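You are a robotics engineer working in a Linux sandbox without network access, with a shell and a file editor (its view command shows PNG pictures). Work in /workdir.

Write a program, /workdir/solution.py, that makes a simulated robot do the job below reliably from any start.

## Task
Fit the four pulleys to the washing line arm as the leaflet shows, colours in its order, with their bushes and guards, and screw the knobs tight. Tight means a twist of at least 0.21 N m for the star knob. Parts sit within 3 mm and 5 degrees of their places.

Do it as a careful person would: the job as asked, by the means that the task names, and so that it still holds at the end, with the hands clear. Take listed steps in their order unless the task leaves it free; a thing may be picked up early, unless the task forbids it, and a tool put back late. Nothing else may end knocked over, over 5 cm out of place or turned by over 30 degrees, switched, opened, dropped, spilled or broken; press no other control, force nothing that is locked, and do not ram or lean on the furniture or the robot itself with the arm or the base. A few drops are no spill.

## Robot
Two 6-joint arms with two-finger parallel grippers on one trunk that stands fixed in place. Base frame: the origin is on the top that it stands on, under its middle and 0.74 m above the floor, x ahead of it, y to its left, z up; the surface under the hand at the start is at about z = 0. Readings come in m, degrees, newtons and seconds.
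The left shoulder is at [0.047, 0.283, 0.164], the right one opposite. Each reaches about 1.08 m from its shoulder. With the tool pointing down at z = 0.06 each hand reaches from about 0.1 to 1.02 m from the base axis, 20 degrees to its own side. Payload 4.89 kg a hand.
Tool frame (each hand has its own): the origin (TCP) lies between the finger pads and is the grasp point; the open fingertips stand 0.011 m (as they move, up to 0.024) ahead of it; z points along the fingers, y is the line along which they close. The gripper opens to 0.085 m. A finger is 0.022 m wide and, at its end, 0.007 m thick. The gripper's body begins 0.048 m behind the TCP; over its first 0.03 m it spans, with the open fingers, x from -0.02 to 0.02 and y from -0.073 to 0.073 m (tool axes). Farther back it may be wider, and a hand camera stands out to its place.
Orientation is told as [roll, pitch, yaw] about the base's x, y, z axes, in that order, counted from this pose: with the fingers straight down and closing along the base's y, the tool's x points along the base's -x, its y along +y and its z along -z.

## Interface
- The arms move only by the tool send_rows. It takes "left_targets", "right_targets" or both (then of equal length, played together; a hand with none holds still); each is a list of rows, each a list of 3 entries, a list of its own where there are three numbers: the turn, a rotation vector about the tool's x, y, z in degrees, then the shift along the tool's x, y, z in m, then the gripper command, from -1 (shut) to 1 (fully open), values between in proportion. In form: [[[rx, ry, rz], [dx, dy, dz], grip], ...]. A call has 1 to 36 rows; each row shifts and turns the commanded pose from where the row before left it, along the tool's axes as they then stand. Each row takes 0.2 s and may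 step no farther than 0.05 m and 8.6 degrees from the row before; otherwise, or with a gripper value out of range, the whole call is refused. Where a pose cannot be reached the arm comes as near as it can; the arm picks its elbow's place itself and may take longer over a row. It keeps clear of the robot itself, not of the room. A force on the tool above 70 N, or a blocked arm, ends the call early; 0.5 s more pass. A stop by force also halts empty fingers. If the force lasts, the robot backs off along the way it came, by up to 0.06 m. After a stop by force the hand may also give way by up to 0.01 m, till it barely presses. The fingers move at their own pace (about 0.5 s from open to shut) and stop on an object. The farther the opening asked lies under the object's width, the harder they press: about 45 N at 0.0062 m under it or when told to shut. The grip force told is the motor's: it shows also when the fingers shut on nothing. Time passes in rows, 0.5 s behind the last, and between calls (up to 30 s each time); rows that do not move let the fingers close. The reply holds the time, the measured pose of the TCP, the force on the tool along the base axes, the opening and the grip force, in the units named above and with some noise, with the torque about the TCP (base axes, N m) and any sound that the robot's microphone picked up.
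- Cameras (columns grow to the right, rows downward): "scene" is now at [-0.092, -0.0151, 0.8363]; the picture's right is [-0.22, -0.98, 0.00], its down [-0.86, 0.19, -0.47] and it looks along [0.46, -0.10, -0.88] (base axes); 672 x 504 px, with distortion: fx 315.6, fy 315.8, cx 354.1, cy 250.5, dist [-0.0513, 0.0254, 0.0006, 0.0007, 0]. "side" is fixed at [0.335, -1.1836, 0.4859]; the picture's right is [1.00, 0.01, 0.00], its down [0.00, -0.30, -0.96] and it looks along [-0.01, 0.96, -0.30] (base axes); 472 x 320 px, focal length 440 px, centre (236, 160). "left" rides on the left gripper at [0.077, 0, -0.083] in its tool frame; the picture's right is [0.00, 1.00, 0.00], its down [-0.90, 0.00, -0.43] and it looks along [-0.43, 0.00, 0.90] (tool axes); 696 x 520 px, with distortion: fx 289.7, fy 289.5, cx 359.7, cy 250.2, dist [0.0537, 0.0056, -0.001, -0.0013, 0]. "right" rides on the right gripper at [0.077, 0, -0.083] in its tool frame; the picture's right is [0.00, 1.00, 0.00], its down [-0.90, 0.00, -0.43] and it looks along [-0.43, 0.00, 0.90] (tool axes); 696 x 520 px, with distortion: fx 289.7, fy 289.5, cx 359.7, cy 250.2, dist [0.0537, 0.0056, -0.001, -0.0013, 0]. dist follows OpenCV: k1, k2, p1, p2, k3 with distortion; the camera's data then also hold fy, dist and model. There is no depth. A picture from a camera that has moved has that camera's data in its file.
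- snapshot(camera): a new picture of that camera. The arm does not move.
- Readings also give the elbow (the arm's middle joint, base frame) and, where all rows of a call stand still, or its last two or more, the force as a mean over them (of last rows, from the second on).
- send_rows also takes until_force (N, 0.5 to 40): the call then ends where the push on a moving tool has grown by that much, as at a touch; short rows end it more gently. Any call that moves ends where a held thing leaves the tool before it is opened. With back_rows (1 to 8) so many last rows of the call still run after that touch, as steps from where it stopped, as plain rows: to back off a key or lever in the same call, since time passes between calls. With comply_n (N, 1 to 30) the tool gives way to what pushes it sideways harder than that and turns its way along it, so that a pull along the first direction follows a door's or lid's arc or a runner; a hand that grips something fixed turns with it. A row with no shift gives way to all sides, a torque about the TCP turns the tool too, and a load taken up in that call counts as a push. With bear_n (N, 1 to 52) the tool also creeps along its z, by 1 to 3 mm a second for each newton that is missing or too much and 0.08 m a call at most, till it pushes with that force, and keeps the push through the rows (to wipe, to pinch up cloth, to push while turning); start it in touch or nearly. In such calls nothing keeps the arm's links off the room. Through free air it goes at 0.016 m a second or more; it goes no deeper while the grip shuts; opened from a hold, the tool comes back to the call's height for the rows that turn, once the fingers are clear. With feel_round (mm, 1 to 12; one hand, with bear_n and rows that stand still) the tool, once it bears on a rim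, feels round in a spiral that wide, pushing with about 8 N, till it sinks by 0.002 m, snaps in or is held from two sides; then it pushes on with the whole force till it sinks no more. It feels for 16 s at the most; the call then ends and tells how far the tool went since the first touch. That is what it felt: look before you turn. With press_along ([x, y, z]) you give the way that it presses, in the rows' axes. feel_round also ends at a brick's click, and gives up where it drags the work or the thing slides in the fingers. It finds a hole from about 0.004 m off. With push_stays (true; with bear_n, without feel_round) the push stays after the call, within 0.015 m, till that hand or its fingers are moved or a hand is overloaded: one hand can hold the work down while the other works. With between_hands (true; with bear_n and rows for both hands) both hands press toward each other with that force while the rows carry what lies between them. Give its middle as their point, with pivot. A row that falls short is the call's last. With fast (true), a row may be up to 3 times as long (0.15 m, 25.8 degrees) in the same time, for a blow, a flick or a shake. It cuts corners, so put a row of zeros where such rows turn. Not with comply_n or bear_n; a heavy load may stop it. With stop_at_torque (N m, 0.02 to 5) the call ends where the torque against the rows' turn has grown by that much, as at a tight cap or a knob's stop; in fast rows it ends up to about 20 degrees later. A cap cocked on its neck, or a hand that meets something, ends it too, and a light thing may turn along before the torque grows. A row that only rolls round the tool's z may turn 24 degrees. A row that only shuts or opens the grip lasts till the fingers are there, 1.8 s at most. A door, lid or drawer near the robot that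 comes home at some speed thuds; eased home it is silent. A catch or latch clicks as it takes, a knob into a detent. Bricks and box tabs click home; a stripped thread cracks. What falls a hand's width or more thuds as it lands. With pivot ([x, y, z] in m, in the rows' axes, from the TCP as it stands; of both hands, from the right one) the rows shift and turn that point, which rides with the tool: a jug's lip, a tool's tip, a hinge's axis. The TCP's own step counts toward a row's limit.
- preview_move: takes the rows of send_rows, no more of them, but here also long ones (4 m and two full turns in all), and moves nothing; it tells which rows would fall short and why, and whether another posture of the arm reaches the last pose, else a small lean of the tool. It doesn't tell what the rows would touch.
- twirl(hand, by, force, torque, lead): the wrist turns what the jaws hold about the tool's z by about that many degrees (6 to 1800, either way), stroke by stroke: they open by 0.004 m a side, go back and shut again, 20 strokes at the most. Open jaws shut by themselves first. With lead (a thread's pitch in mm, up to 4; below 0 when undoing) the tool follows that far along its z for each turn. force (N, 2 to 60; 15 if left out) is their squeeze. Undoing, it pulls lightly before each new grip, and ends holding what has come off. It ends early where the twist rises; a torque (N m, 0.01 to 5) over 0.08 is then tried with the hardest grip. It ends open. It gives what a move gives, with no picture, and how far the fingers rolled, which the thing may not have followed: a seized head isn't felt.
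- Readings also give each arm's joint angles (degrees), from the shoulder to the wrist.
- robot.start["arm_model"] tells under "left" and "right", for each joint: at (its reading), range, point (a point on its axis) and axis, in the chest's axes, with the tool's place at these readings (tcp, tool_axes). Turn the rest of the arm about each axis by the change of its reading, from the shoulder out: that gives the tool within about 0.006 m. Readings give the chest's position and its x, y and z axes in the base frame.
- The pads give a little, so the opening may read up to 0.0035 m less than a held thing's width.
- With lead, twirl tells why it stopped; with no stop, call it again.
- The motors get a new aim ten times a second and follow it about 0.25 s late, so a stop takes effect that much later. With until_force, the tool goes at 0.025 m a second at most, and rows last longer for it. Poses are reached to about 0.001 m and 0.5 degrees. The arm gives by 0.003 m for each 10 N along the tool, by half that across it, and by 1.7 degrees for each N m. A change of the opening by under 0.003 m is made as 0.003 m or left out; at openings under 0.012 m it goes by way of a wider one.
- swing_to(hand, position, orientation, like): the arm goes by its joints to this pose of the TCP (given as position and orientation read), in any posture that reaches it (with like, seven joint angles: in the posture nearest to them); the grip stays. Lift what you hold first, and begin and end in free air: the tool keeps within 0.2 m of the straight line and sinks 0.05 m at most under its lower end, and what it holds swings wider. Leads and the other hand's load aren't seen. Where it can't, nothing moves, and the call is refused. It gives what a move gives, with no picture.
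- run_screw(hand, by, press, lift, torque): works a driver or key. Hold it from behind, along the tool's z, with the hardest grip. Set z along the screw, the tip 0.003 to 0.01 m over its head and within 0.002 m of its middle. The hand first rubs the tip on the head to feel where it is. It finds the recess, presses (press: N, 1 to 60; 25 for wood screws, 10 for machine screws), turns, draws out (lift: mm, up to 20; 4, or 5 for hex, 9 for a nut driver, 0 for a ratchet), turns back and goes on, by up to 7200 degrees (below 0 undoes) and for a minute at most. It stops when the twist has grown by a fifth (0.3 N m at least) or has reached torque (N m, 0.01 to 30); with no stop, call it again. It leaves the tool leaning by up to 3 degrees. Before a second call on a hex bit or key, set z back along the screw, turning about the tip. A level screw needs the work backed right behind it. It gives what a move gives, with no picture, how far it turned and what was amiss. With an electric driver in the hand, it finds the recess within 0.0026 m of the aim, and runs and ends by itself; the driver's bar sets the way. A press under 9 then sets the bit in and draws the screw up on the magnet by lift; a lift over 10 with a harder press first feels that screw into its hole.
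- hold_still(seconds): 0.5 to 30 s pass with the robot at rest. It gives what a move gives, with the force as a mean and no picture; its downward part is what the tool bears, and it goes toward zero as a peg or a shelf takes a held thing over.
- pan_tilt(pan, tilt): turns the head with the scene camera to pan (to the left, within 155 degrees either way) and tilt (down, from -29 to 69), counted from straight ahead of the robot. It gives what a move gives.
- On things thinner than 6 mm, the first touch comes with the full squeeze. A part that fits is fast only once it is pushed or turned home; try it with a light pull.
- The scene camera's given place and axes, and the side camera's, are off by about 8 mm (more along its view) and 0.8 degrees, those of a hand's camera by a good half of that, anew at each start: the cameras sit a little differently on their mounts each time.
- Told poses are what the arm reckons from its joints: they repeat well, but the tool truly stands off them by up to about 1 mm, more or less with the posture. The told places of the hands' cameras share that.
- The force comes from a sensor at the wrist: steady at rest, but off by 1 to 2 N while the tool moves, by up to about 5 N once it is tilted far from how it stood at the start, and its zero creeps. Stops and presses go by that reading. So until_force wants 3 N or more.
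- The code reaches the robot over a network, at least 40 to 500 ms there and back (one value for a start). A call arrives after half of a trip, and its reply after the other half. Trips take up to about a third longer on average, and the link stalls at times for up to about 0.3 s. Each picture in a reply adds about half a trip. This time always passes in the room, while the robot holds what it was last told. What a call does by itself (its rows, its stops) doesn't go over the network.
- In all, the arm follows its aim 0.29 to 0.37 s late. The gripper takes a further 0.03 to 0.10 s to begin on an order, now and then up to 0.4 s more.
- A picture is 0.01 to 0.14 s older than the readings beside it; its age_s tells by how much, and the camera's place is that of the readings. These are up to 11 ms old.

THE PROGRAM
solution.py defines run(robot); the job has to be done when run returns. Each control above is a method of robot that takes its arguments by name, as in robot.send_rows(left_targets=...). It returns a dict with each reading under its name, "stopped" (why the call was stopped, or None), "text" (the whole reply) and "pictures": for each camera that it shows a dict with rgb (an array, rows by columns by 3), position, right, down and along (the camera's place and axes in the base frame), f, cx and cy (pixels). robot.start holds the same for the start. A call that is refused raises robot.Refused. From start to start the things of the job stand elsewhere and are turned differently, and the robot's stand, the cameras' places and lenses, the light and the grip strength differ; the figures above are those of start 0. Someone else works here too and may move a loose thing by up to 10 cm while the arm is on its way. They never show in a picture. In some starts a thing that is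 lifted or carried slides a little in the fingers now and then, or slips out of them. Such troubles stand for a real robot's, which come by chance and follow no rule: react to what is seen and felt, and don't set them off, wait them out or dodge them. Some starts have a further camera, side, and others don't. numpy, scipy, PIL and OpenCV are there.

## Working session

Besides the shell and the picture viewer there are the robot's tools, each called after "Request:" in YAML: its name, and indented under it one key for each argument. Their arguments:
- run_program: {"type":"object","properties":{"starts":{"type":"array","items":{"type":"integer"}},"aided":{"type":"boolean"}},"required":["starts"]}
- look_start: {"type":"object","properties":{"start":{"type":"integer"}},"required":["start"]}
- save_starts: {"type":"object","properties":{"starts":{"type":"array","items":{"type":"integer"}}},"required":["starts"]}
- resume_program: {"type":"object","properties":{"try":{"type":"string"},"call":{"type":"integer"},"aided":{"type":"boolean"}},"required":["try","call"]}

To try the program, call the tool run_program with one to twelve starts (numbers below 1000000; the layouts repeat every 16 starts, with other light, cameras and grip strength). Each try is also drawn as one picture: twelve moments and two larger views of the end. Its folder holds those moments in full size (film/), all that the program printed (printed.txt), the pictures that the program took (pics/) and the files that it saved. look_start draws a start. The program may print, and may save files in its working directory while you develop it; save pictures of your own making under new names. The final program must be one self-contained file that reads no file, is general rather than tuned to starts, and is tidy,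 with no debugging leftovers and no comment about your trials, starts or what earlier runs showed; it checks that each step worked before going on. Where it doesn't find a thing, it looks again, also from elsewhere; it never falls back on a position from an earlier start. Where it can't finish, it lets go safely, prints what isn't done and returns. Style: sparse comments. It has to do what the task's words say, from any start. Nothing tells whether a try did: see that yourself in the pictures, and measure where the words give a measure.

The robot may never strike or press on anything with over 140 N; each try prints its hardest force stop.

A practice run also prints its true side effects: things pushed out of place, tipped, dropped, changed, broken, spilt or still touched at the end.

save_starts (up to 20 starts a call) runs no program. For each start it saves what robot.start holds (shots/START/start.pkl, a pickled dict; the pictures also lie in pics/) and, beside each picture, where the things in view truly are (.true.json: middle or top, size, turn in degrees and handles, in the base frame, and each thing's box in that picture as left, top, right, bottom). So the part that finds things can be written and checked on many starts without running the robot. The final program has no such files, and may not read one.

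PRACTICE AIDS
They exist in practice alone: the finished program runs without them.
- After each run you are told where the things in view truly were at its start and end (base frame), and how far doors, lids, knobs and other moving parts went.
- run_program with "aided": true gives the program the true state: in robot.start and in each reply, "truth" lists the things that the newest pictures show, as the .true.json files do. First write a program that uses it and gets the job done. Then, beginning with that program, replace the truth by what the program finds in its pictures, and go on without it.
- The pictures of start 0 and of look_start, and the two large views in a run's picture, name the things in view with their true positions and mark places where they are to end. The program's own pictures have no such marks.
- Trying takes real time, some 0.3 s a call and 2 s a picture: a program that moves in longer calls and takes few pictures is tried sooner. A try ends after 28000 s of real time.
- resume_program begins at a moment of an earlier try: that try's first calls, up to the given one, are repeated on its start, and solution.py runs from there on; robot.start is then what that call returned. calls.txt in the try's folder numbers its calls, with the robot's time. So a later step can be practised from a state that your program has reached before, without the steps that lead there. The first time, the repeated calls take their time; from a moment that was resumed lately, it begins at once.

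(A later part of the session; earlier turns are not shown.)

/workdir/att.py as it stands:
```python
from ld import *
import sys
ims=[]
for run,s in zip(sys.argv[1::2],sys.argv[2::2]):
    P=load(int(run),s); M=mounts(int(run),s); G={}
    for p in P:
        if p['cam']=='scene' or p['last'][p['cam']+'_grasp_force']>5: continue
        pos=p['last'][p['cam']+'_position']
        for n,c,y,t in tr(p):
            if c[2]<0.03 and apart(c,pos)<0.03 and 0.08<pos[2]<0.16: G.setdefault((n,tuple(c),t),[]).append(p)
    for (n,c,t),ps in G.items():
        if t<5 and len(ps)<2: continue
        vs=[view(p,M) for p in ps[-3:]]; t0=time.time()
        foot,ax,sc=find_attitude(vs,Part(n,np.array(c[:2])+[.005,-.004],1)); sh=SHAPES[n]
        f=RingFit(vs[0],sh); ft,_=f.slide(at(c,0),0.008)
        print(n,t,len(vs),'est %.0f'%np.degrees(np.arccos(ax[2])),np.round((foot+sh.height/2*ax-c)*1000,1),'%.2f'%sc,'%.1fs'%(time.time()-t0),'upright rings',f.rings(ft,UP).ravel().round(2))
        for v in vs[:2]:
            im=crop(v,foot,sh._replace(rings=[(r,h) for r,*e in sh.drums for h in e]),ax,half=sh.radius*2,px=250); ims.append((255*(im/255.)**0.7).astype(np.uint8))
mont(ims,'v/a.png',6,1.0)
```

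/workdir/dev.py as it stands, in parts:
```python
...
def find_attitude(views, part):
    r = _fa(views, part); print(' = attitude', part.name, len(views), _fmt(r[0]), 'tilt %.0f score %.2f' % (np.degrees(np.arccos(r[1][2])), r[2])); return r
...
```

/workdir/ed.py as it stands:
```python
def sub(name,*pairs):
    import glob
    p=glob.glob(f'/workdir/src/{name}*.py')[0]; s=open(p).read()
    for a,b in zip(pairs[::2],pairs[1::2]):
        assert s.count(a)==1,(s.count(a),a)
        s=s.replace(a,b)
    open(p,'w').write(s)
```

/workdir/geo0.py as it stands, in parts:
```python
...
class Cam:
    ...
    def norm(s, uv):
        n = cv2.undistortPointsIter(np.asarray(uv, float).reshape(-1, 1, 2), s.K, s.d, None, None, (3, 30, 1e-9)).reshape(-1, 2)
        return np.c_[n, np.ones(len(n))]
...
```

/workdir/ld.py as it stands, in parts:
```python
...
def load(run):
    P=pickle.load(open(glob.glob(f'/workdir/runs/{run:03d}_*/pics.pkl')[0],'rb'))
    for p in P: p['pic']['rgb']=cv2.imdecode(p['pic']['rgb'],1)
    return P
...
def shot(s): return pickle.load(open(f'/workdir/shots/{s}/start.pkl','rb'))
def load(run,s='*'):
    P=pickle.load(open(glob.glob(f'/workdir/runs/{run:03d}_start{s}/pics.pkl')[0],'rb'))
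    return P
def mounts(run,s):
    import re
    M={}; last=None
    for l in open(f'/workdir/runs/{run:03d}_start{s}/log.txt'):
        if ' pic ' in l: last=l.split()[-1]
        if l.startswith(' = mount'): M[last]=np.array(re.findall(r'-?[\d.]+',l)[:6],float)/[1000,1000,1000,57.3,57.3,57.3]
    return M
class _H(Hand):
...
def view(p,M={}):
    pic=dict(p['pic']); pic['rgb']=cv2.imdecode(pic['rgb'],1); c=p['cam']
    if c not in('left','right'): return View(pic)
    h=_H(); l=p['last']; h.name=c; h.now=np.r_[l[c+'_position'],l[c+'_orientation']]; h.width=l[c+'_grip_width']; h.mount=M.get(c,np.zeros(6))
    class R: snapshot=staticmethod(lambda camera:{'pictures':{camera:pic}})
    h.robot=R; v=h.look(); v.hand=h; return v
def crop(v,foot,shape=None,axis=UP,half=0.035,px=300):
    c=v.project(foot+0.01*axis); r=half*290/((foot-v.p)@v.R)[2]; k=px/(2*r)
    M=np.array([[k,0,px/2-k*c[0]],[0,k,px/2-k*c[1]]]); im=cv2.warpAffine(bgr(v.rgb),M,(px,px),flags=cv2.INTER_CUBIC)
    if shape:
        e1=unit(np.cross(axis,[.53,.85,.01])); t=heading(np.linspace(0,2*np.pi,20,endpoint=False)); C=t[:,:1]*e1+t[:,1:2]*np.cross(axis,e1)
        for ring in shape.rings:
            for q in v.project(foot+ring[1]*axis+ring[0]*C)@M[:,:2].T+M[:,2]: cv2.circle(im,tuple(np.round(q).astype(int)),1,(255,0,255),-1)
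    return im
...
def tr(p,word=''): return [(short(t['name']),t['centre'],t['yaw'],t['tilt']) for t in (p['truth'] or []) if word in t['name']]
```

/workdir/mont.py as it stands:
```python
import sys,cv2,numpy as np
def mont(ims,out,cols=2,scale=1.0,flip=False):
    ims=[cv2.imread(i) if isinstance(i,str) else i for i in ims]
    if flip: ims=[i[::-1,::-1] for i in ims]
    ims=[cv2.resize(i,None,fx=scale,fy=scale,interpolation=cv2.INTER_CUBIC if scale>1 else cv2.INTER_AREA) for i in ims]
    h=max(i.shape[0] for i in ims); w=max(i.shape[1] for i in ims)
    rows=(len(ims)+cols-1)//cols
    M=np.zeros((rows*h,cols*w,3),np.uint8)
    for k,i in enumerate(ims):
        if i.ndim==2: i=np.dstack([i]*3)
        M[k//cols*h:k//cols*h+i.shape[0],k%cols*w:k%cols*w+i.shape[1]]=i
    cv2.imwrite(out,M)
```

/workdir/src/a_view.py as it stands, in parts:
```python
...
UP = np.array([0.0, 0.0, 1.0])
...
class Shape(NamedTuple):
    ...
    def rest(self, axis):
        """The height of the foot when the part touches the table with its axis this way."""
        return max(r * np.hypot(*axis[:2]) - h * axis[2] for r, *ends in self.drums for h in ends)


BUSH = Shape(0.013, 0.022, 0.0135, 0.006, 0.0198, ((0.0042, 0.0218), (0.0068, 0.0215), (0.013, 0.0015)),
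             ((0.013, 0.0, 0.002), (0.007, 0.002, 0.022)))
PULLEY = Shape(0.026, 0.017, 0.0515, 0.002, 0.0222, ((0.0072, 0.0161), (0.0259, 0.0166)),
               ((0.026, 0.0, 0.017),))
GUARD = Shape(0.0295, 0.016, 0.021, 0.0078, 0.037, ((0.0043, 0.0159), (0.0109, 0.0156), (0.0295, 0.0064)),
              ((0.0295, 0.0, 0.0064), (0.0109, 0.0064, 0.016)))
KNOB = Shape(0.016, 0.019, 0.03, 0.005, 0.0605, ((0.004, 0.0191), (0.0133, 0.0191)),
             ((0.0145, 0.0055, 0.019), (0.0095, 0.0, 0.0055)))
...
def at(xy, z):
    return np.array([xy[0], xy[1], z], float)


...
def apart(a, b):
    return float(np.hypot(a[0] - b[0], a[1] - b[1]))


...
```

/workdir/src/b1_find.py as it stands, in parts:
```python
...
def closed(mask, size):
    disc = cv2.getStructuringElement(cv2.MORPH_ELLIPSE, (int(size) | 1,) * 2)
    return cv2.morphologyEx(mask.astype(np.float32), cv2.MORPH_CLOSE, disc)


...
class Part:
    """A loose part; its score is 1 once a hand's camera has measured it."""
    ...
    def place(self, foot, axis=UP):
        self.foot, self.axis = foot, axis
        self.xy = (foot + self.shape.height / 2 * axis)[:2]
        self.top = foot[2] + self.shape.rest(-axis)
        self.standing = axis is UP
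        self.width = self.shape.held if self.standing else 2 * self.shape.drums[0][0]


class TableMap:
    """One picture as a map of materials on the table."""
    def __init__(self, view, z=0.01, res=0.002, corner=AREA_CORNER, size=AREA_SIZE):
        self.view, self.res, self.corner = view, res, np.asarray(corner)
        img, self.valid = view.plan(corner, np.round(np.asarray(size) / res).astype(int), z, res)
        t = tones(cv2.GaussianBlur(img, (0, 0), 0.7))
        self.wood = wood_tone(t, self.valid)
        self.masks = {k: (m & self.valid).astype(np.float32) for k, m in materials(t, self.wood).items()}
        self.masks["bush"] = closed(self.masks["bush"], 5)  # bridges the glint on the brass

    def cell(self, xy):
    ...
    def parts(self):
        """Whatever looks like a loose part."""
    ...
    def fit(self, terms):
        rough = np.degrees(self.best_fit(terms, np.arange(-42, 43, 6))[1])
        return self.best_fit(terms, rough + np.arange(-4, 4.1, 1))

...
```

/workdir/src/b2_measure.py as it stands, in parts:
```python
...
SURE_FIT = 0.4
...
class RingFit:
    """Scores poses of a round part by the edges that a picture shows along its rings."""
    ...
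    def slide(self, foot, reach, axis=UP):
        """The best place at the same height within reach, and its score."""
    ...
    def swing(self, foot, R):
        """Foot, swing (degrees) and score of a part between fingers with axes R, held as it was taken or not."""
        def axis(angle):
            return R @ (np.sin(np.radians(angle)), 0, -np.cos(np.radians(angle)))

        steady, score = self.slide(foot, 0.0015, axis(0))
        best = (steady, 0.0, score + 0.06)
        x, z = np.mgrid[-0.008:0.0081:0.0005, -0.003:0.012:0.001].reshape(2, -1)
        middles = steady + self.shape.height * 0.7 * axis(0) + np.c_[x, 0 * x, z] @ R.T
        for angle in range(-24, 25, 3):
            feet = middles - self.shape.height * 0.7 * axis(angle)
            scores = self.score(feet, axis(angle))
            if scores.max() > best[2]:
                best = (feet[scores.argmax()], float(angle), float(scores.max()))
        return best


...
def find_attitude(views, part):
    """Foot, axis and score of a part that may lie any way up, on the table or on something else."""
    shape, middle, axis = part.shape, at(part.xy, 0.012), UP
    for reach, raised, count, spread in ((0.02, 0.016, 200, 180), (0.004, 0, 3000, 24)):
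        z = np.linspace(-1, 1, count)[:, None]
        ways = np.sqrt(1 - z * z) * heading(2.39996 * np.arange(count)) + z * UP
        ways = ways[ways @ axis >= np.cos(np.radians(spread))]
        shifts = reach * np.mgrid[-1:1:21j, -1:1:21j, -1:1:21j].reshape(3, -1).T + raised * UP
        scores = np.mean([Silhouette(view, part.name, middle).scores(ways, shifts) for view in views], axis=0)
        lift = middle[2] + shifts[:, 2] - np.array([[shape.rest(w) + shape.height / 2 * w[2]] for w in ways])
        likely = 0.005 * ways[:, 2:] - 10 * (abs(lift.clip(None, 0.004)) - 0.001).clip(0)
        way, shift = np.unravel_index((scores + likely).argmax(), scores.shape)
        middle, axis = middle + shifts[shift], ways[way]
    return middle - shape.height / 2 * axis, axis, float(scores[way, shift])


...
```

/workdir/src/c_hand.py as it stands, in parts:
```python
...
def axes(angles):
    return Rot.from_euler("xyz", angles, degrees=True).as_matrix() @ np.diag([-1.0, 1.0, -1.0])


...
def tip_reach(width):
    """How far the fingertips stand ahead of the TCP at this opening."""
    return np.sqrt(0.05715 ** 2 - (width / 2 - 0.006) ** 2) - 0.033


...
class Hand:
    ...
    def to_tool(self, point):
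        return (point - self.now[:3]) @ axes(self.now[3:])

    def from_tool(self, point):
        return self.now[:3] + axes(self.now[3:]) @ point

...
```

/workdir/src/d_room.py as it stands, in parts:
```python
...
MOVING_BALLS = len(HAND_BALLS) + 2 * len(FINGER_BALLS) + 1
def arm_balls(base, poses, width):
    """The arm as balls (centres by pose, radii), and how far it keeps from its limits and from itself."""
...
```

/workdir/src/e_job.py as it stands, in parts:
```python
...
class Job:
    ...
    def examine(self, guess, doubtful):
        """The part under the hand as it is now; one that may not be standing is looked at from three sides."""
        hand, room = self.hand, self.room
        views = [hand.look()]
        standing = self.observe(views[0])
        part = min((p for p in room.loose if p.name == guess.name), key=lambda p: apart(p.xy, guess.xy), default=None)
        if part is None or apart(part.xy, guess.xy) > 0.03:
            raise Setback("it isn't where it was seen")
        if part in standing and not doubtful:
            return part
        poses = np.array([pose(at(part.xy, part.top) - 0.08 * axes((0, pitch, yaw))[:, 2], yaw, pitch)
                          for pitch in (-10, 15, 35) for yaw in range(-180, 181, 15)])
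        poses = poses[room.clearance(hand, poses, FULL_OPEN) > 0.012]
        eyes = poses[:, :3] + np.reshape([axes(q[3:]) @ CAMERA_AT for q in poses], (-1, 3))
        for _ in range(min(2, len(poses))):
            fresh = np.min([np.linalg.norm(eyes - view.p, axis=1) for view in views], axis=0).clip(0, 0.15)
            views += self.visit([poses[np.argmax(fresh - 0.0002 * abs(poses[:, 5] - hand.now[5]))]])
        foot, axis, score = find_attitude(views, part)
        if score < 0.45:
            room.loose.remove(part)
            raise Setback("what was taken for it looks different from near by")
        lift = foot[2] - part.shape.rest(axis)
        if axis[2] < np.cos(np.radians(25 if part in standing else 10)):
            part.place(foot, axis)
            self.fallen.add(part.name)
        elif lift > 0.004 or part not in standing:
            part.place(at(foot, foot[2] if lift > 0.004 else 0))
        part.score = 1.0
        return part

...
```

Request:
run_program:
  starts: [1,2,3,5,6,8]
  aided: true

```text
start 1: the program ran to its end; ended at 567 s after 202 calls; force stops 0; side effects: none; picture: runs/010_start1/film.png
truly, at the start (base frame, m): brass bush middle [0.394, -0.004, 0.011], turned -21.0 degrees; green pulley middle [0.27, 0.199, 0.009], turned -42.0 degrees; line guard middle [0.408, -0.254, 0.008], turned -120.0 degrees; brass bush middle [0.422, -0.116, 0.011], turned 107.0 degrees; red pulley middle [0.36, 0.213, 0.009], turned 179.0 degrees; line guard middle [0.308, -0.392, 0.008], turned -40.0 degrees; brass bush middle [0.359, -0.11, 0.011], turned 20.0 degrees; blue pulley middle [0.515, 0.218, 0.009], turned -88.0 degrees; line guard middle [0.157, -0.493, 0.008], turned 102.0 degrees; brass bush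 middle [0.454, 0.052, 0.011], turned 19.0 degrees; yellow pulley middle [0.171, 0.261, 0.009], turned 11.0 degrees; line guard middle [0.415, -0.451, 0.008], turned -149.0 degrees; star knob middle [0.124, -0.092, 0.01], turned 33.0 degrees; star knob middle [0.225, -0.154, 0.01], turned -163.0 degrees; star knob middle [0.507, -0.046, 0.01], turned -38.0 degrees; star knob middle [0.507, -0.174, 0.01], turned 145.0 degrees
truly, at the end (base frame, m): brass bush middle [0.305, -0.09, 0.031], turned 2.0 degrees; green pulley middle [0.27, 0.199, 0.009], turned -42.0 degrees; line guard middle [0.408, -0.254, 0.008], turned -120.0 degrees; brass bush middle [0.422, -0.116, 0.011], turned 107.0 degrees; red pulley middle [0.36, 0.213, 0.009], turned 179.0 degrees; line guard middle [0.308, -0.392, 0.008], turned -40.0 degrees; brass bush middle [0.359, -0.11, 0.011], turned 20.0 degrees; blue pulley middle [0.515, 0.218, 0.009], turned -88.0 degrees; line guard middle [0.157, -0.493, 0.008], turned 102.0 degrees; brass bush middle [0.454, 0.052, 0.011], turned 19.0 degrees; yellow pulley middle [0.305, -0.09, 0.031], turned 23.0 degrees; line guard middle [0.305, -0.09, 0.045], turned -50.0 degrees; star knob middle [0.124, -0.092, 0.01], turned 33.0 degrees; star knob middle [0.521, -0.541, 0.01], turned -29.0 degrees; star knob middle [0.507, -0.046, 0.01], turned -38.0 degrees; star knob middle [0.305, -0.09, 0.062], turned 111.0 degrees
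end 567s
DUMP bush -35 [0.515, -0.578, 0.01] 106
FIT bush True
none was found that a hand can take
none was found that a hand can take
none was found that a hand can take
FIT yellow True
DUMP guard -35 [0.49, -0.542, 0.008] 180
FIT guard True
DUMP knob 0 [0.521, -0.541, 0.01] 180
FIT knob True
real 516 cpu 38

start 2: the program ran to its end; ended at 527 s after 228 calls; force stops 0; side effects: none; picture: runs/010_start2/film.png
truly, at the start (base frame, m): brass bush middle [0.308, 0.175, 0.011], turned -173.0 degrees; green pulley middle [0.084, 0.149, 0.009], turned -54.0 degrees; line guard middle [0.22, -0.263, 0.008], turned -61.0 degrees; brass bush middle [0.407, -0.062, 0.011], turned 83.0 degrees; red pulley middle [0.145, 0.025, 0.009], turned -148.0 degrees; line guard middle [0.448, -0.293, 0.008], turned 173.0 degrees; brass bush middle [0.39, 0.174, 0.011], turned 37.0 degrees; blue pulley middle [0.274, 0.487, 0.009], turned -79.0 degrees; line guard middle [0.322, -0.248, 0.008], turned -68.0 degrees; brass bush middle [0.071, -0.067, 0.011], turned 96.0 degrees; yellow pulley middle [0.423, 0.25, 0.009], turned 21.0 degrees; line guard middle [0.403, -0.413, 0.008], turned -58.0 degrees; star knob middle [0.155, -0.055, 0.01], turned -122.0 degrees; star knob middle [0.411, -0.209, 0.01], turned 64.0 degrees; star knob middle [0.107, -0.128, 0.01], turned 134.0 degrees; star knob middle [0.323, -0.172, 0.01], turned 24.0 degrees
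truly, at the end (base frame, m): brass bush middle [0.308, 0.175, 0.011], turned -173.0 degrees; green pulley middle [0.084, 0.149, 0.009], turned -54.0 degrees; line guard middle [0.22, -0.263, 0.008], turned -61.0 degrees; brass bush middle [0.255, 0.06, 0.031], turned 9.0 degrees; red pulley middle [0.145, 0.025, 0.009], turned -148.0 degrees; line guard middle [0.255, 0.06, 0.045], turned -177.0 degrees; brass bush middle [0.39, 0.174, 0.011], turned 37.0 degrees; blue pulley middle [0.255, 0.06, 0.031], turned -146.0 degrees; line guard middle [0.322, -0.248, 0.008], turned -68.0 degrees; brass bush middle [0.071, -0.067, 0.011], turned 96.0 degrees; yellow pulley middle [0.423, 0.25, 0.009], turned 21.0 degrees; line guard middle [0.403, -0.413, 0.008], turned -58.0 degrees; star knob middle [0.155, -0.055, 0.01], turned -122.0 degrees; star knob middle [0.411, -0.209, 0.01], turned 64.0 degrees; star knob middle [0.107, -0.128, 0.01], turned 134.0 degrees; star knob middle [0.255, 0.06, 0.062], turned 171.0 degrees
end 527s
DUMP bush -35 [0.372, -0.037, 0.01] 107
FIT bush True
DUMP blue -15 [0.407, -0.082, 0.009] 180
FIT blue True
DUMP guard -35 [0.398, -0.064, 0.008] 180
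guard for stud 2: it isn't where it was seen
FIT guard True
DUMP knob -35 [0.343, -0.035, 0.01] 0
FIT knob True
real 483 cpu 47

start 3: the program ran to its end; ended at 556 s after 248 calls; force stops 0; side effects: none; picture: runs/010_start3/film.png
truly, at the start (base frame, m): brass bush middle [0.406, 0.358, 0.011], turned 123.0 degrees; green pulley middle [0.211, 0.01, 0.009], turned -70.0 degrees; line guard middle [0.188, -0.091, 0.008], turned 50.0 degrees; brass bush middle [0.23, 0.22, 0.011], turned 138.0 degrees; red pulley middle [0.379, -0.065, 0.009], turned -101.0 degrees; line guard middle [0.325, -0.439, 0.008], turned -43.0 degrees; brass bush middle [0.297, 0.273, 0.011], turned 82.0 degrees; blue pulley middle [0.386, 0.161, 0.009], turned 96.0 degrees; line guard middle [0.198, -0.209, 0.008], turned -128.0 degrees; brass bush middle [0.312, 0.321, 0.011], turned 153.0 degrees; line guard middle [0.551, -0.303, 0.008], turned 154.0 degrees; star knob middle [0.315, -0.27, 0.01], turned 60.0 degrees; star knob middle [0.469, -0.015, 0.01], turned -100.0 degrees; star knob middle [0.158, -0.364, 0.01], turned -88.0 degrees; star knob middle [0.404, -0.22, 0.01], turned 48.0 degrees; pulley leaflet middle [0.648, 0.001, 0.133], turned -89.0 degrees
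truly, at the end (base frame, m): brass bush middle [0.305, 0.01, 0.031], turned -29.0 degrees; green pulley middle [0.211, 0.01, 0.009], turned -70.0 degrees; line guard middle [0.188, -0.091, 0.008], turned 50.0 degrees; brass bush middle [0.23, 0.22, 0.011], turned 138.0 degrees; red pulley middle [0.379, -0.065, 0.009], turned -101.0 degrees; line guard middle [0.325, -0.439, 0.008], turned -43.0 degrees; brass bush middle [0.297, 0.273, 0.011], turned 82.0 degrees; blue pulley middle [0.386, 0.161, 0.009], turned 96.0 degrees; line guard middle [0.198, -0.209, 0.008], turned -128.0 degrees; brass bush middle [0.312, 0.321, 0.011], turned 153.0 degrees; yellow pulley middle [0.305, 0.009, 0.031], turned -175.0 degrees; line guard middle [0.305, 0.01, 0.045], turned -69.0 degrees; star knob middle [0.315, -0.27, 0.01], turned 60.0 degrees; star knob middle [0.469, -0.015, 0.01], turned -100.0 degrees; star knob middle [0.158, -0.364, 0.01], turned -88.0 degrees; star knob middle [0.305, 0.01, 0.062], turned 164.0 degrees
end 556s
DUMP bush -35 [0.502, -0.476, 0.01] 106
FIT bush True
none was found that a hand can take
none was found that a hand can take
none was found that a hand can take
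FIT yellow True
DUMP guard -35 [0.441, 0.312, 0.008] 180
FIT guard True
DUMP knob -35 [0.388, 0.303, 0.01] 0
knob for stud 2: it didn't come up with the hand
FIT knob True
real 516 cpu 52

start 5: the program ran to its end; ended at 543 s after 255 calls; force stops 0; side effects: none; picture: runs/010_start5/film.png
truly, at the start (base frame, m): brass bush middle [0.397, -0.042, 0.011], turned 4.0 degrees; green pulley middle [0.478, 0.113, 0.009], turned 13.0 degrees; line guard middle [0.155, -0.322, 0.008], turned 82.0 degrees; brass bush middle [0.469, -0.095, 0.011], turned 174.0 degrees; red pulley middle [0.137, 0.286, 0.009], turned 0.0 degrees; line guard middle [0.459, -0.561, 0.008], turned 51.0 degrees; brass bush middle [0.149, -0.013, 0.011], turned -109.0 degrees; blue pulley middle [0.47, 0.264, 0.009], turned 101.0 degrees; line guard middle [0.307, -0.475, 0.008], turned 86.0 degrees; brass bush middle [0.392, 0.162, 0.011], turned -9.0 degrees; yellow pulley middle [0.191, 0.096, 0.009], turned -97.0 degrees; line guard middle [0.409, -0.276, 0.008], turned 47.0 degrees; star knob middle [0.232, -0.112, 0.01], turned -131.0 degrees; star knob middle [0.116, -0.158, 0.01], turned 127.0 degrees; star knob middle [0.173, -0.077, 0.01], turned -81.0 degrees; star knob middle [0.241, -0.601, 0.01], turned -56.0 degrees
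truly, at the end (base frame, m): 
end 543s
DUMP bush 0 [0.467, -0.421, 0.01] 107
FIT bush True
DUMP yellow -15 [0.461, -0.436, 0.009] 180
yellow pulley for stud 2: it has slid in the fingers
FIT yellow True
guard for stud 2: it has slid in the fingers
FIT guard True
FIT knob True
real 501 cpu 45

start 6: the program ran to its end; ended at 461 s after 212 calls; force stops 0; side effects: none; picture: runs/010_start6/film.png
truly, at the start (base frame, m): brass bush middle [0.251, 0.238, 0.011], turned -23.0 degrees; green pulley middle [0.28, 0.318, 0.009], turned -33.0 degrees; line guard middle [0.284, -0.433, 0.008], turned 175.0 degrees; brass bush middle [0.22, 0.023, 0.011], turned 153.0 degrees; red pulley middle [0.535, 0.257, 0.009], turned 89.0 degrees; line guard middle [0.332, -0.32, 0.008], turned -110.0 degrees; brass bush middle [0.427, 0.051, 0.011], turned -109.0 degrees; blue pulley middle [0.564, 0.162, 0.009], turned -152.0 degrees; line guard middle [0.461, -0.309, 0.008], turned 45.0 degrees; brass bush middle [0.453, -0.164, 0.011], turned 44.0 degrees; yellow pulley middle [0.368, 0.329, 0.009], turned -121.0 degrees; line guard middle [0.149, -0.318, 0.008], turned -140.0 degrees; star knob middle [0.367, 0.009, 0.01], turned -3.0 degrees; star knob middle [0.429, -0.031, 0.01], turned -170.0 degrees; star knob middle [0.504, -0.075, 0.01], turned 98.0 degrees; star knob middle [0.209, -0.084, 0.01], turned -147.0 degrees
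truly, at the end (base frame, m): brass bush middle [0.251, 0.238, 0.011], turned -23.0 degrees; green pulley middle [0.28, 0.318, 0.009], turned -33.0 degrees; line guard middle [0.284, -0.433, 0.008], turned 175.0 degrees; brass bush middle [0.305, 0.01, 0.031], turned 71.0 degrees; red pulley middle [0.535, 0.257, 0.009], turned 89.0 degrees; line guard middle [0.332, -0.32, 0.008], turned -110.0 degrees; brass bush middle [0.427, 0.051, 0.011], turned -109.0 degrees; blue pulley middle [0.306, 0.01, 0.031], turned 51.0 degrees; line guard middle [0.305, 0.01, 0.045], turned 90.0 degrees; brass bush middle [0.453, -0.164, 0.011], turned 44.0 degrees; yellow pulley middle [0.368, 0.329, 0.009], turned -121.0 degrees; line guard middle [0.149, -0.318, 0.008], turned -140.0 degrees; star knob middle [0.305, 0.01, 0.062], turned 48.0 degrees; star knob middle [0.429, -0.031, 0.01], turned -170.0 degrees; star knob middle [0.504, -0.075, 0.01], turned 98.0 degrees; star knob middle [0.209, -0.084, 0.01], turned -147.0 degrees
end 461s
DUMP bush 0 [0.516, -0.498, 0.01] 107
FIT bush True
FIT blue True
DUMP guard -35 [0.503, -0.492, 0.008] 180
FIT guard True
DUMP knob 0 [0.46, -0.475, 0.01] 0
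FIT knob True
real 425 cpu 39

start 8: the program ran to its end; ended at 457 s after 199 calls; force stops 0; side effects: none; picture: runs/010_start8/film.png
truly, at the start (base frame, m): brass bush middle [0.405, 0.359, 0.011], turned 18.0 degrees; green pulley middle [0.106, 0.263, 0.009], turned -109.0 degrees; line guard middle [0.184, -0.14, 0.008], turned -55.0 degrees; brass bush middle [0.421, 0.183, 0.011], turned 2.0 degrees; red pulley middle [0.227, 0.449, 0.009], turned 24.0 degrees; line guard middle [0.216, -0.3, 0.008], turned 110.0 degrees; brass bush middle [0.379, -0.039, 0.011], turned 29.0 degrees; blue pulley middle [0.224, 0.311, 0.009], turned 174.0 degrees; line guard middle [0.4, 0.101, 0.008], turned -87.0 degrees; brass bush middle [0.222, 0.01, 0.011], turned 39.0 degrees; yellow pulley middle [0.432, 0.26, 0.009], turned 39.0 degrees; line guard middle [0.494, -0.174, 0.008], turned -86.0 degrees; star knob middle [0.203, 0.103, 0.01], turned -106.0 degrees; star knob middle [0.183, 0.194, 0.01], turned -166.0 degrees; star knob middle [0.143, 0.035, 0.01], turned 8.0 degrees; star knob middle [0.576, -0.272, 0.01], turned -155.0 degrees
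truly, at the end (base frame, m): 
end 457s
DUMP bush 0 [0.382, -0.357, 0.01] 106
bush for stud 2: the arm stopped on its way (None)
FIT bush True
FIT blue True
FIT guard True
FIT knob True
real 438 cpu 33
```

```bash
cd /workdir && mkdir -p bak/v3 && cp src/*.py bak/v3/; for s in 1 2 3 5 6 8; do echo "== $s"; grep -h "attitude" runs/010_start$s/log.txt | sed 's/ = attitude //; s/\[.* \(.*\)\]/z\1/' | tr '\n' ';'; echo; grep -h "= rise" runs/010_start$s/log.txt | sed 's/ = rise (\[.* \(.*\)\], /z\1 /' | tr '\n' ' '; grep -h "= swing" runs/010_start$s/log.txt | sed 's/ = swing (\[.*\], /sw /' | tr '\n' ' '; echo; done; grep -A9 "DUMP knob" runs/010_start1/log.txt | cut -c1-200;  grep -B4 "slid" runs/010_start5/log.txt | cut -c1-170; grep -B4 -A3 "stopped on" runs/010_start8/log.txt | cut -c1-200;  grep -B2 -A8 "come up" runs/010_start3/log.txt | cut -c1-200
```

```text
== 1
bush 3 z11.8 tilt 106 score 0.78;bush 3 z-0.6 tilt 0 score 0.92;guard 3 z16.0 tilt 180 score 0.88;guard 3 z1.2 tilt 4 score 0.83;knob 3 z-0.2 tilt 7 score 0.81;
z18.8 0.6637) z20.3 0.6176) z35.7 0.5673) z51.2 0.5179) sw 0, 0.6014) sw 0, 0.6941) sw 0, 0.5737) sw 0, 0.7045) 
== 2
bush 3 z12.6 tilt 106 score 0.83;bush 3 z0.2 tilt 0 score 0.94;blue 3 z3.6 tilt 10 score 0.71;guard 3 z16.4 tilt 176 score 0.83;guard 3 z2.4 tilt 5 score 0.79;knob 3 z1.5 tilt 12 score 0.67;knob 3 z1.2 tilt 15 score 0.79;
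z20.0 0.6668) z21.8 0.7488) z36.9 0.6494) z53.0 0.6384) sw 0, 0.5917) sw 0, 0.7085) sw 0, 0.5692) sw 0, 0.7556) 
== 3
bush 3 z0.2 tilt 0 score 0.90;bush 3 z12.5 tilt 107 score 0.71;bush 3 z0.2 tilt 0 score 0.94;guard 3 z16.8 tilt 180 score 0.92;guard 3 z1.6 tilt 2 score 0.87;knob 3 z0.2 tilt 6 score 0.79;knob 3 z1.1 tilt 12 score 0.79;knob 3 z0.7 tilt 10 score 0.84;
z19.4 0.6526) z20.9 0.6494) z36.0 0.5773) z52.1 0.6266) sw 0, 0.5892) sw 0, 0.6762) sw 0, 0.5289) sw 0, 0.7112) 
== 5
bush 3 z12.1 tilt 105 score 0.75;bush 3 z0.2 tilt 0 score 0.93;yellow 3 z0.3 tilt 3 score 1.06;yellow 3 z0.3 tilt 3 score 1.06;guard 3 z2.0 tilt 4 score 0.80;guard 3 z1.6 tilt 2 score 0.82;knob 3 z3.6 tilt 28 score 0.73;knob 3 z3.0 tilt 25 score 0.71;
z19.1 0.6418) z26.9 0.09123) z25.1 0.1338) z21.5 0.6618) z34.5 0.3229) z35.1 0.3) z36.0 0.5879) z52.1 0.5733) sw 0, 0.6019) sw 3, 0.4295) sw 0, 0.7028) sw 0, 0.5149) sw 0, 0.5819) sw 0, 0.7822) 
== 6
bush 3 z12.8 tilt 107 score 0.69;bush 3 z0.2 tilt 0 score 0.90;blue 3 z0.3 tilt 0 score 0.79;guard 3 z17.6 tilt 176 score 0.87;guard 3 z2.4 tilt 3 score 0.82;knob 3 z1.2 tilt 14 score 0.81;
z19.1 0.663) z23.9 0.6887) z36.3 0.5956) z52.7 0.5937) sw 0, 0.572) sw 0, 0.6334) sw 0, 0.5753) sw 0, 0.7469) 
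== 8
bush 3 z11.8 tilt 106 score 0.73;bush 3 z-0.6 tilt 0 score 0.94;blue 3 z1.9 tilt 6 score 0.77;guard 3 z0.8 tilt 0 score 0.81;knob 3 z3.0 tilt 25 score 0.70;
z20.0 0.6104) z22.1 0.7164) z36.6 0.6253) z51.8 0.5863) sw 0, 0.5941) sw 0, 0.6964) sw 0, 0.5304) sw 0, 0.7541) 
DUMP knob 0 [0.521, -0.541, 0.01] 180
> recover ()
  #174 362s send_ r  [494.4, -526.1, 200.0] [-0.1, -0.1, 0.2] F [0.2, -0.1, -0.1] Mz 0.0 w85.1 0.1 
  #175 pic 54 right
 = observe (bush(517,-542))
> fit (knob, 1)
 = choose (right, knob(506,-176), [505.8 -176.0 28.4 0.0 0.0 -35.2])
  #176 365s send_ r  [505.1, -176.5, 134.9] [0.1, 0.1, -35.2] F [0.1, -0.3, -0.3] Mz 0.01 w48.3 0.0 
  #177 pic 55 right
 = observe (guard(407,-254), bush(422,-117), knob(507,-47), knob(506,-175))
 = take True
  #104 205s send_ r  [305.1, -90.4, 134.0] [-0.2, -0.3, 0.1] F [0.2, -0.3, 0.3] Mz 0.0 w50.4 21.8 
  #105 pic 36 right
 = swing ([308.6 -91.5 100.5], 3, 0.4295)
yellow pulley for stud 2: it has slid in the fingers
--
 = take True
  #160 309s send_ r  [303.8, -89.7, 134.3] [0.1, -0.2, 0.2] F [-0.2, 0.3, -0.1] Mz -0.05 w20.8 21.4 
  #161 pic 53 right
 = swing ([305.5 -89.6 95.5], 0, 0.5149)
guard for stud 2: it has slid in the fingers
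  #54 110s send_ r  [453.8, -334.3, 89.5] [0.2, 60.2, 18.2] F [-0.2, 1.2, -0.7] Mz 0.11 w25.3 28.9 
 = take False
> put_down ()
  #55 115s send_ r  [430.1, -289.7, 48.7] [0.0, -43.3, -19.2] F [1.0, -0.9, 0.3] Mz 0.08 w25.3 28.7 
bush for stud 2: the arm stopped on its way (None)
> recover ()
  #56 117s send_ r  [389.4, -276.9, 118.9] [0.1, -43.4, -19.2] F [1.3, -0.8, -0.3] Mz 0.05 w25.3 29.0 
> put_down ()
  #208 430s send_ l  [388.3, 302.8, 28.8] [0.0, -0.2, -53.6] F [0.5, 0.0, 0.8] Mz -0.01 w31.7 44.2 
  #209 432s send_ l  [387.0, 301.9, 134.8] [0.1, -0.2, -53.6] F [0.3, 0.6, -0.2] Mz 0.0 w0.0 34.8 {'stopped': 'row 7: the held thing left the tool'}
knob for stud 2: it didn't come up with the hand
> recover ()
  #210 434s send_ l  [387.1, 301.9, 134.9] [0.1, -0.2, -53.6] F [0.3, 0.6, -0.2] Mz 0.0 w85.1 0.1 
  #211 436s send_ l  [386.3, 302.1, 200.3] [0.1, -0.2, -53.6] F [0.1, 0.4, 0.3] Mz -0.01 w85.1 0.1 
  #212 pic 70 left
 = observe (bush(230,220), bush(297,273), bush(312,320), knob(385,302))
 = choose (left, knob(385,302), [385.4 301.6 28.4 0.0 0.0 -25.7])
  #213 438s send_ l  [385.3, 301.4, 134.1] [0.0, -0.1, -25.8] F [0.6, 0.1, 0.4] Mz 0.0 w48.5 0.0 
  #214 pic 71 left
```

```bash
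cd /workdir && cat > t.py <<'E'
from ld import *
ims=[]
P=load(10,5); M=mounts(10,5)
for i,w in ((36,'yellow'),(53,'guard')):
    p=P[i]; v=view(p,M); t=[t for t in tr(p,w) if t[1][2]>.05][0]; print(t, v.hand.to_tool(np.array(t[1]))*1000)
    ims.append(crop(v,np.array(t[1])-[0,0,.008],half=.045,px=330))
P=load(10,1); M=mounts(10,1); v=view(P[54],M); ims.append(crop(v,np.array([.521,-.541,0]),half=.03,px=330))
P=load(10,5); M=mounts(10,5)
for p in P[60:]:
    for t in tr(p,'knob'):
        pos=p['last'][p['cam']+'_position'] if p['cam']!='scene' else None
        if pos and apart(t[1],pos)<.03 and .08<pos[2]<.11 and t[1][2]<.02 and len(ims)<5: ims.append(crop(view(p,M),at(t[1],0),KNOB,half=.03,px=330))
mont([(255*(im/255.)**0.7).astype(np.uint8) for im in ims],'v/a.png',5,1.0)
E
python t.py; sed -n 54,58p runs/010_start8/calls.txt | cut -c1-300; grep -A4 "#56 " runs/010_start8/log.txt | cut -c1-160; grep -B6 "pic 36 " runs/010_start5/log.txt | cut -c1-160;  grep -B5 "pic 53 " runs/010_start5/log.txt | cut -c1-160
```

```text
('yellow', [0.306, -0.09, 0.112], 26.0, 179) [-0.785  0.475 22.003]
54 110.0 s send_rows
55 115.4 s send_rows
56 117.3 s send_rows
57 121.0 s send_rows
58 123.1 s send_rows
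  #56 117s send_ r  [389.4, -276.9, 118.9] [0.1, -43.4, -19.2] F [1.3, -0.8, -0.3] Mz 0.05 w25.3 29.0 
> put_down ()
  #57 121s send_ r  [386.7, -260.2, 52.6] [0.3, -45.9, -100.3] F [0.5, 2.0, -0.5] Mz -0.02 w25.3 29.8 
  #58 123s send_ r {'until_force': 5} [387.2, -259.9, 25.5] [0.3, -45.9, -100.3] F [0.6, 1.3, -0.3] Mz -0.02 w25.3 29.2 
  #59 124s send_ r  [387.2, -259.9, 25.6] [0.3, -45.9, -100.3] F [0.8, 1.2, 0.3] Mz -0.04 w43.1 0.0 
  #100 pic 35 right
  #101 196s send_ r {'until_force': 6} [461.0, -437.1, 22.5] [0.0, 0.0, 179.8] F [0.0, 0.4, 0.3] Mz -0.01 w69.1 0.1 
  #102 197s send_ r  [461.0, -437.0, 23.1] [0.0, 0.1, 179.9] F [-0.1, 0.6, 0.6] Mz -0.02 w50.4 21.9 
  #103 199s send_ r  [460.0, -436.6, 129.0] [0.0, 0.1, 179.9] F [-0.2, 0.6, -0.6] Mz -0.05 w50.4 21.5 
 = take True
  #104 205s send_ r  [305.1, -90.4, 134.0] [-0.2, -0.3, 0.1] F [0.2, -0.3, 0.3] Mz 0.0 w50.4 21.8 
  #105 pic 36 right
  #157 303s send_ r {'until_force': 6} [408.7, -275.4, 31.8] [-0.5, -0.1, 45.1] F [-0.1, 0.2, 0.3] Mz -0.02 w39.2 0.1 
  #158 304s send_ r  [408.6, -275.4, 31.8] [-0.5, -0.1, 45.1] F [-0.2, 0.3, 1.0] Mz 0.01 w21.1 21.5 
  #159 306s send_ r  [407.8, -275.5, 138.0] [-0.5, -0.1, 45.1] F [-1.1, 0.4, -1.0] Mz -0.04 w21.1 21.9 
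 = take True
  #160 309s send_ r  [303.8, -89.7, 134.3] [0.1, -0.2, 0.2] F [-0.2, 0.3, -0.1] Mz -0.05 w20.8 21.4 
  #161 pic 53 rightTraceback (most recent call last):
  File "/workdir/t.py", line 5, in <module>
    p=P[i]; v=view(p,M); t=[t for t in tr(p,w) if t[1][2]>.05][0]; print(t, v.hand.to_tool(np.array(t[1]))*1000)
                           ~~~~~~~~~~~~~~~~~~~~~~~~~~~~~~~~~~~^^^
IndexError: list index out of range
```

View /workdir/v/a.png

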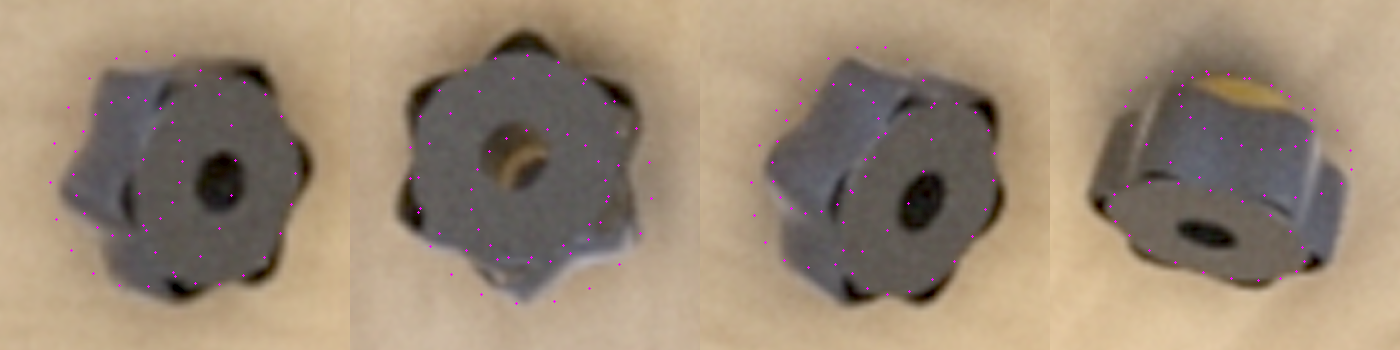

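```bash
cd /workdir && sed -i 's/t=\[t for t in tr(p,w) if t\[1\]\[2\]>.05\]\[0\]/t=([t for t in tr(p,w) if t[1][2]>.05]+[(0,[.305,-.09,.103])])[0]/' t.py && python t.py; grep -c . runs/010_start8/calls.txt; ls runs/010_start8
```

```text
('yellow', [0.306, -0.09, 0.112], 26.0, 179) [-0.785  0.475 22.003]
(0, [0.305, -0.09, 0.103]) [-1.09  -0.359 31.303]
199
calls.txt
film
film.png
log.txt
pics
pics.pkl
printed.txt
solution.py
```

View /workdir/v/a.png

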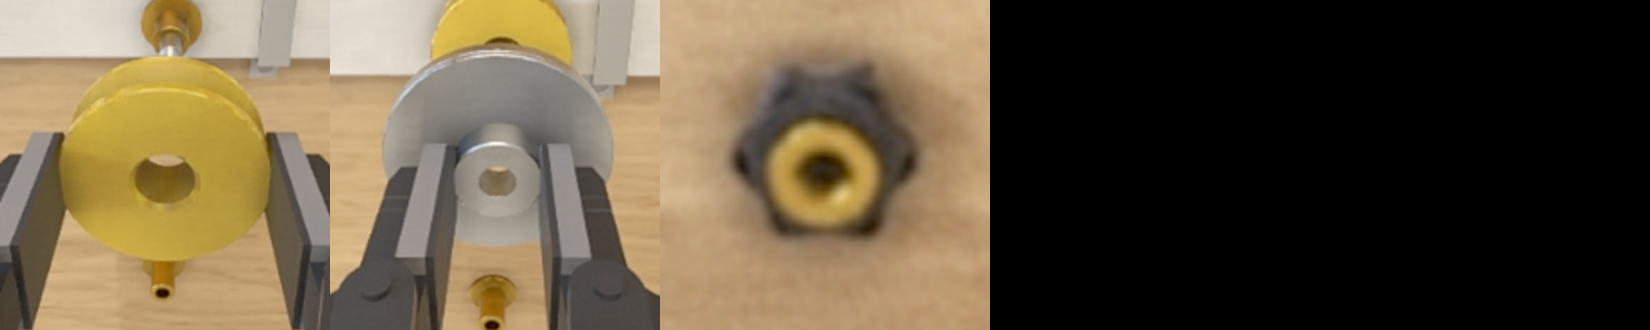

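```bash
cd /workdir && python - <<'E'
from ed import sub
sub('b1_','''        self.masks["bush"] = closed(self.masks["bush"], 5)  # bridges the glint on the brass
''','''        brass = closed(self.masks["bush"], 5)  # bridges the glint
        collar = brass * closed(self.masks["knob"], 15)  # an upturned knob shows its brass collar
        self.masks.update(bush=brass - collar, knob=np.maximum(self.masks["knob"], collar))
''')
sub('e_','''        lift = foot[2] - part.shape.rest(axis)
        if axis[2] < np.cos(np.radians(25 if part in standing else 10)):
            part.place(foot, axis)
            self.fallen.add(part.name)
        elif lift > 0.004 or part not in standing:
            part.place(at(foot, foot[2] if lift > 0.004 else 0))
        part.score = 1.0
''','''        part.place(foot, axis)
        part.score = 1.0
        if not part.standing:
            self.fallen.add(part.name)
''')
sub('b2_','''    return middle - shape.height / 2 * axis, axis, float(scores[way, shift])
''','''    foot = at(middle, lift[way, shift] if lift[way, shift] > 0.004 else 0)
    rings = np.mean([RingFit(view, shape).slide(foot, 0.002)[1] for view in views])
    if axis[2] > (0.5 if rings > 1.2 * SURE_FIT else 0.985):
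        return foot, UP, scores[way, shift]
    return middle - shape.height / 2 * axis, axis, scores[way, shift]
''','''        steady, score = self.slide(foot, 0.0015, axis(0))
        best = (steady, 0.0, score + 0.06)
        x, z = np.mgrid[-0.008:0.0081:0.0005, -0.003:0.012:0.001].reshape(2, -1)
        middles = steady + self.shape.height * 0.7 * axis(0) + np.c_[x, 0 * x, z] @ R.T
        for angle in range(-24, 25, 3):
            feet = middles - self.shape.height * 0.7 * axis(angle)
            scores = self.score(feet, axis(angle))
            if scores.max() > best[2]:
                best = (feet[scores.argmax()], float(angle), float(scores.max()))
        return best
''','''        def slid(angle, shifts):
            feet = foot + self.shape.height * 0.7 * (axis(0) - axis(angle)) + shifts @ R.T
            found, score = self.slide(feet[self.score(feet, axis(angle)).argmax()], 0.0005, axis(angle))
            return found, angle, score - 0.04 * (angle != 0)

        steady, score = self.slide(foot, 0.0015, axis(0))
        grid = np.mgrid[-0.008:0.008:33j, -0.0012:0.0012:7j, -0.003:0.014:18j]
        straight = slid(0, grid.reshape(3, -1).T)
        level = grid[:, :, 3].reshape(3, -1).T + (straight[0] - foot) @ R * (0, 1, 0)
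        swung = [slid(angle, level) for angle in range(-28, 29, 4) if angle]
        return max([(steady, 0, score + 0.06), straight] + swung, key=lambda fit: fit[2])
''')
E
cat > t.py <<'E'
from ld import *
import ld
P=load(10,1); M=mounts(10,1); v=view(P[54],M); r=1.3*v.p[2]
print([(p.name,p.xy.round(3),round(p.score,2)) for p in TableMap(v,corner=v.p[:2]-r,size=(2*r,)*2).parts()])
for p in P[55:]:
    if p['cam']=='scene': print([(q.name,q.xy.round(3),round(q.score,2)) for q in TableMap(view(p)).parts() if q.xy[1]<-.48])
f=RingFit(v,KNOB); ft,_=f.slide(at((.521,-.541),0),.008); print(f.rings(ft,UP).ravel())
print(find_attitude([v],Part('knob',(.52,-.54),1)))
import re
for run,s in ((10,5),(10,2),(10,8),(8,0)):
  P=load(run,s); M=mounts(run,s); out=[]
  for p in P:
    c=p['cam']
    if c!='scene' and p['last'][c+'_grasp_force']>10 and p['last'][c+'_grip_width']>.01:
        v=view(p,M); h=v.hand; sh=min((BUSH,PULLEY,GUARD,KNOB),key=lambda s:abs(s.held-h.width)); n=np.array([0,0,sh.tips+tip_reach(sh.held)]); t=time.time()
        ft,a,sc=RingFit(v,sh).swing(h.from_tool(n),axes(h.now[3:])); out.append('%d:%s %d %.2f'%(sh.held*1000,((h.to_tool(ft)-n)*1000).round(1),a,sc))
  print(s,'; '.join(out),'%.1fs'%(time.time()-t))
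base=np.array([0.06,-0.42,0.164])
st=shot(8); base=np.add(st['arm_model']['right']['point'][0],st['chest position']); print(st['arm_model']['right']['range'])
q=np.array([.4301,-.2897,.0487,0,-43.3,-19.2]); c,rad,sl=arm_balls(base,q,0.025); print(sl,np.linalg.norm(c[0,MOVING_BALLS]-base))
E
python t.py; python att.py 10 5 10 8 10 2 9 32| cut -c1-50 | tr '\n' ';'
```

```text
[('guard', array([ 0.585, -0.309]), 0.59), ('guard', array([ 0.573, -0.741]), 0.51), ('bush', array([ 0.525, -0.541]), 0.48)]
[0.811 0.386]
(array([ 0.519, -0.54 ,  0.021]), array([-0.104, -0.125, -0.987]), np.float32(0.49979392))
5 13:[ 0.1  0.4 -0. ] 0 0.60; 51:[0.3 0.7 7. ] 0 0.65; 51:[ 0.7  0.3 -0. ] 0 0.70; 21:[-2.4  0.3  8. ] 0 0.51; 21:[ 0.7  0.1 -0. ] 0 0.59; 30:[-0.7  0.2  0. ] 0 0.78 0.2s
2 13:[-0.5  0.2  0. ] 0 0.59; 51:[ 0.  -0.1  0. ] 0 0.71; 21:[0.3 0.1 0. ] 0 0.57; 30:[-0.7  0.1 -0. ] 0 0.76 0.2s
8 13:[ 1.   0.4 -0. ] 0 0.60; 51:[ 1.   0.5 -0. ] 0 0.69; 21:[ 0.9  0.6 -0. ] 0 0.53; 30:[ 0.3  0.5 -0. ] 0 0.75 0.2s
0 13:[-0.6  0.5  0. ] 0 0.58; 13:[-0.5  0.6  0. ] 0 0.61; 13:[-0.5  0.5 -0. ] 0 0.59; 13:[0.1 0.6 0. ] 0 0.60; 51:[0.3 0.7 0. ] 0 0.66; 51:[0.2 0.6 0. ] 0 0.71; 51:[-0.5  0.4 -0. ] 0 0.72; 51:[-0.3  0.4  0. ] 0 0.75; 21:[-0.4  0.4 -0. ] 0 0.59; 21:[ 0.6  0.5 -0. ] 0 0.58; 21:[-1.2  0.4  0. ] 0 0.63; 21:[0.5 0.5 0. ] 0 0.57; 30:[0.  0.3 0. ] 0 0.75; 30:[0.1 0.6 0. ] 0 0.75; 30:[-0.2  0.4  0. ] 0 0.74; 30:[ 0.3  0.4 -0. ] 0 0.77 0.2s
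[[-170.0, 170.0], [-95.0, 112.0], [0.0, 0.0], [2.0, 164.0], [-66.0, 273.0], [-170.0, 170.0], [-175.0, 175.0]]
[0.03] 0.17039154244857893
bush 107 3 est 105 [ 0.2  0.4 -0.4] 0.73 3.4s upri;bush 0 3 est 0 [-0.2  0.4  0. ] 0.94 3.3s upright ;yellow 180 3 est 0 [ 0.2  0.  -0.5] 1.05 1.9s upri;bush 106 3 est 106 [ 0.6  0.4 -1.2] 0.74 3.3s upri;bush 0 3 est 0 [-0.6  0.4  0. ] 0.91 3.4s upright ;bush 107 3 est 106 [ 0.6 -0.4 -0.4] 0.84 3.3s upri;bush 0 3 est 0 [0.2 0.  0. ] 0.96 3.3s upright rin;blue 180 3 est 0 [-1.  -1.6 -0.5] 0.71 1.9s uprigh;guard 180 3 est 0 [ 0.2 -0.8  8.9] 0.81 3.4s uprig;guard 0 3 est 0 [ 0.6 -0.4  0. ] 0.81 3.5s upright;knob 0 3 est 0 [ 1.  -0.8 -0.5] 0.79 3.4s upright ;knob 39 3 est 44 [-0.6 -0.4 -0.6] 0.75 3.5s uprigh;bush 106 3 est 107 [ 0.2  0.  -1.2] 0.75 3.5s upri;
```

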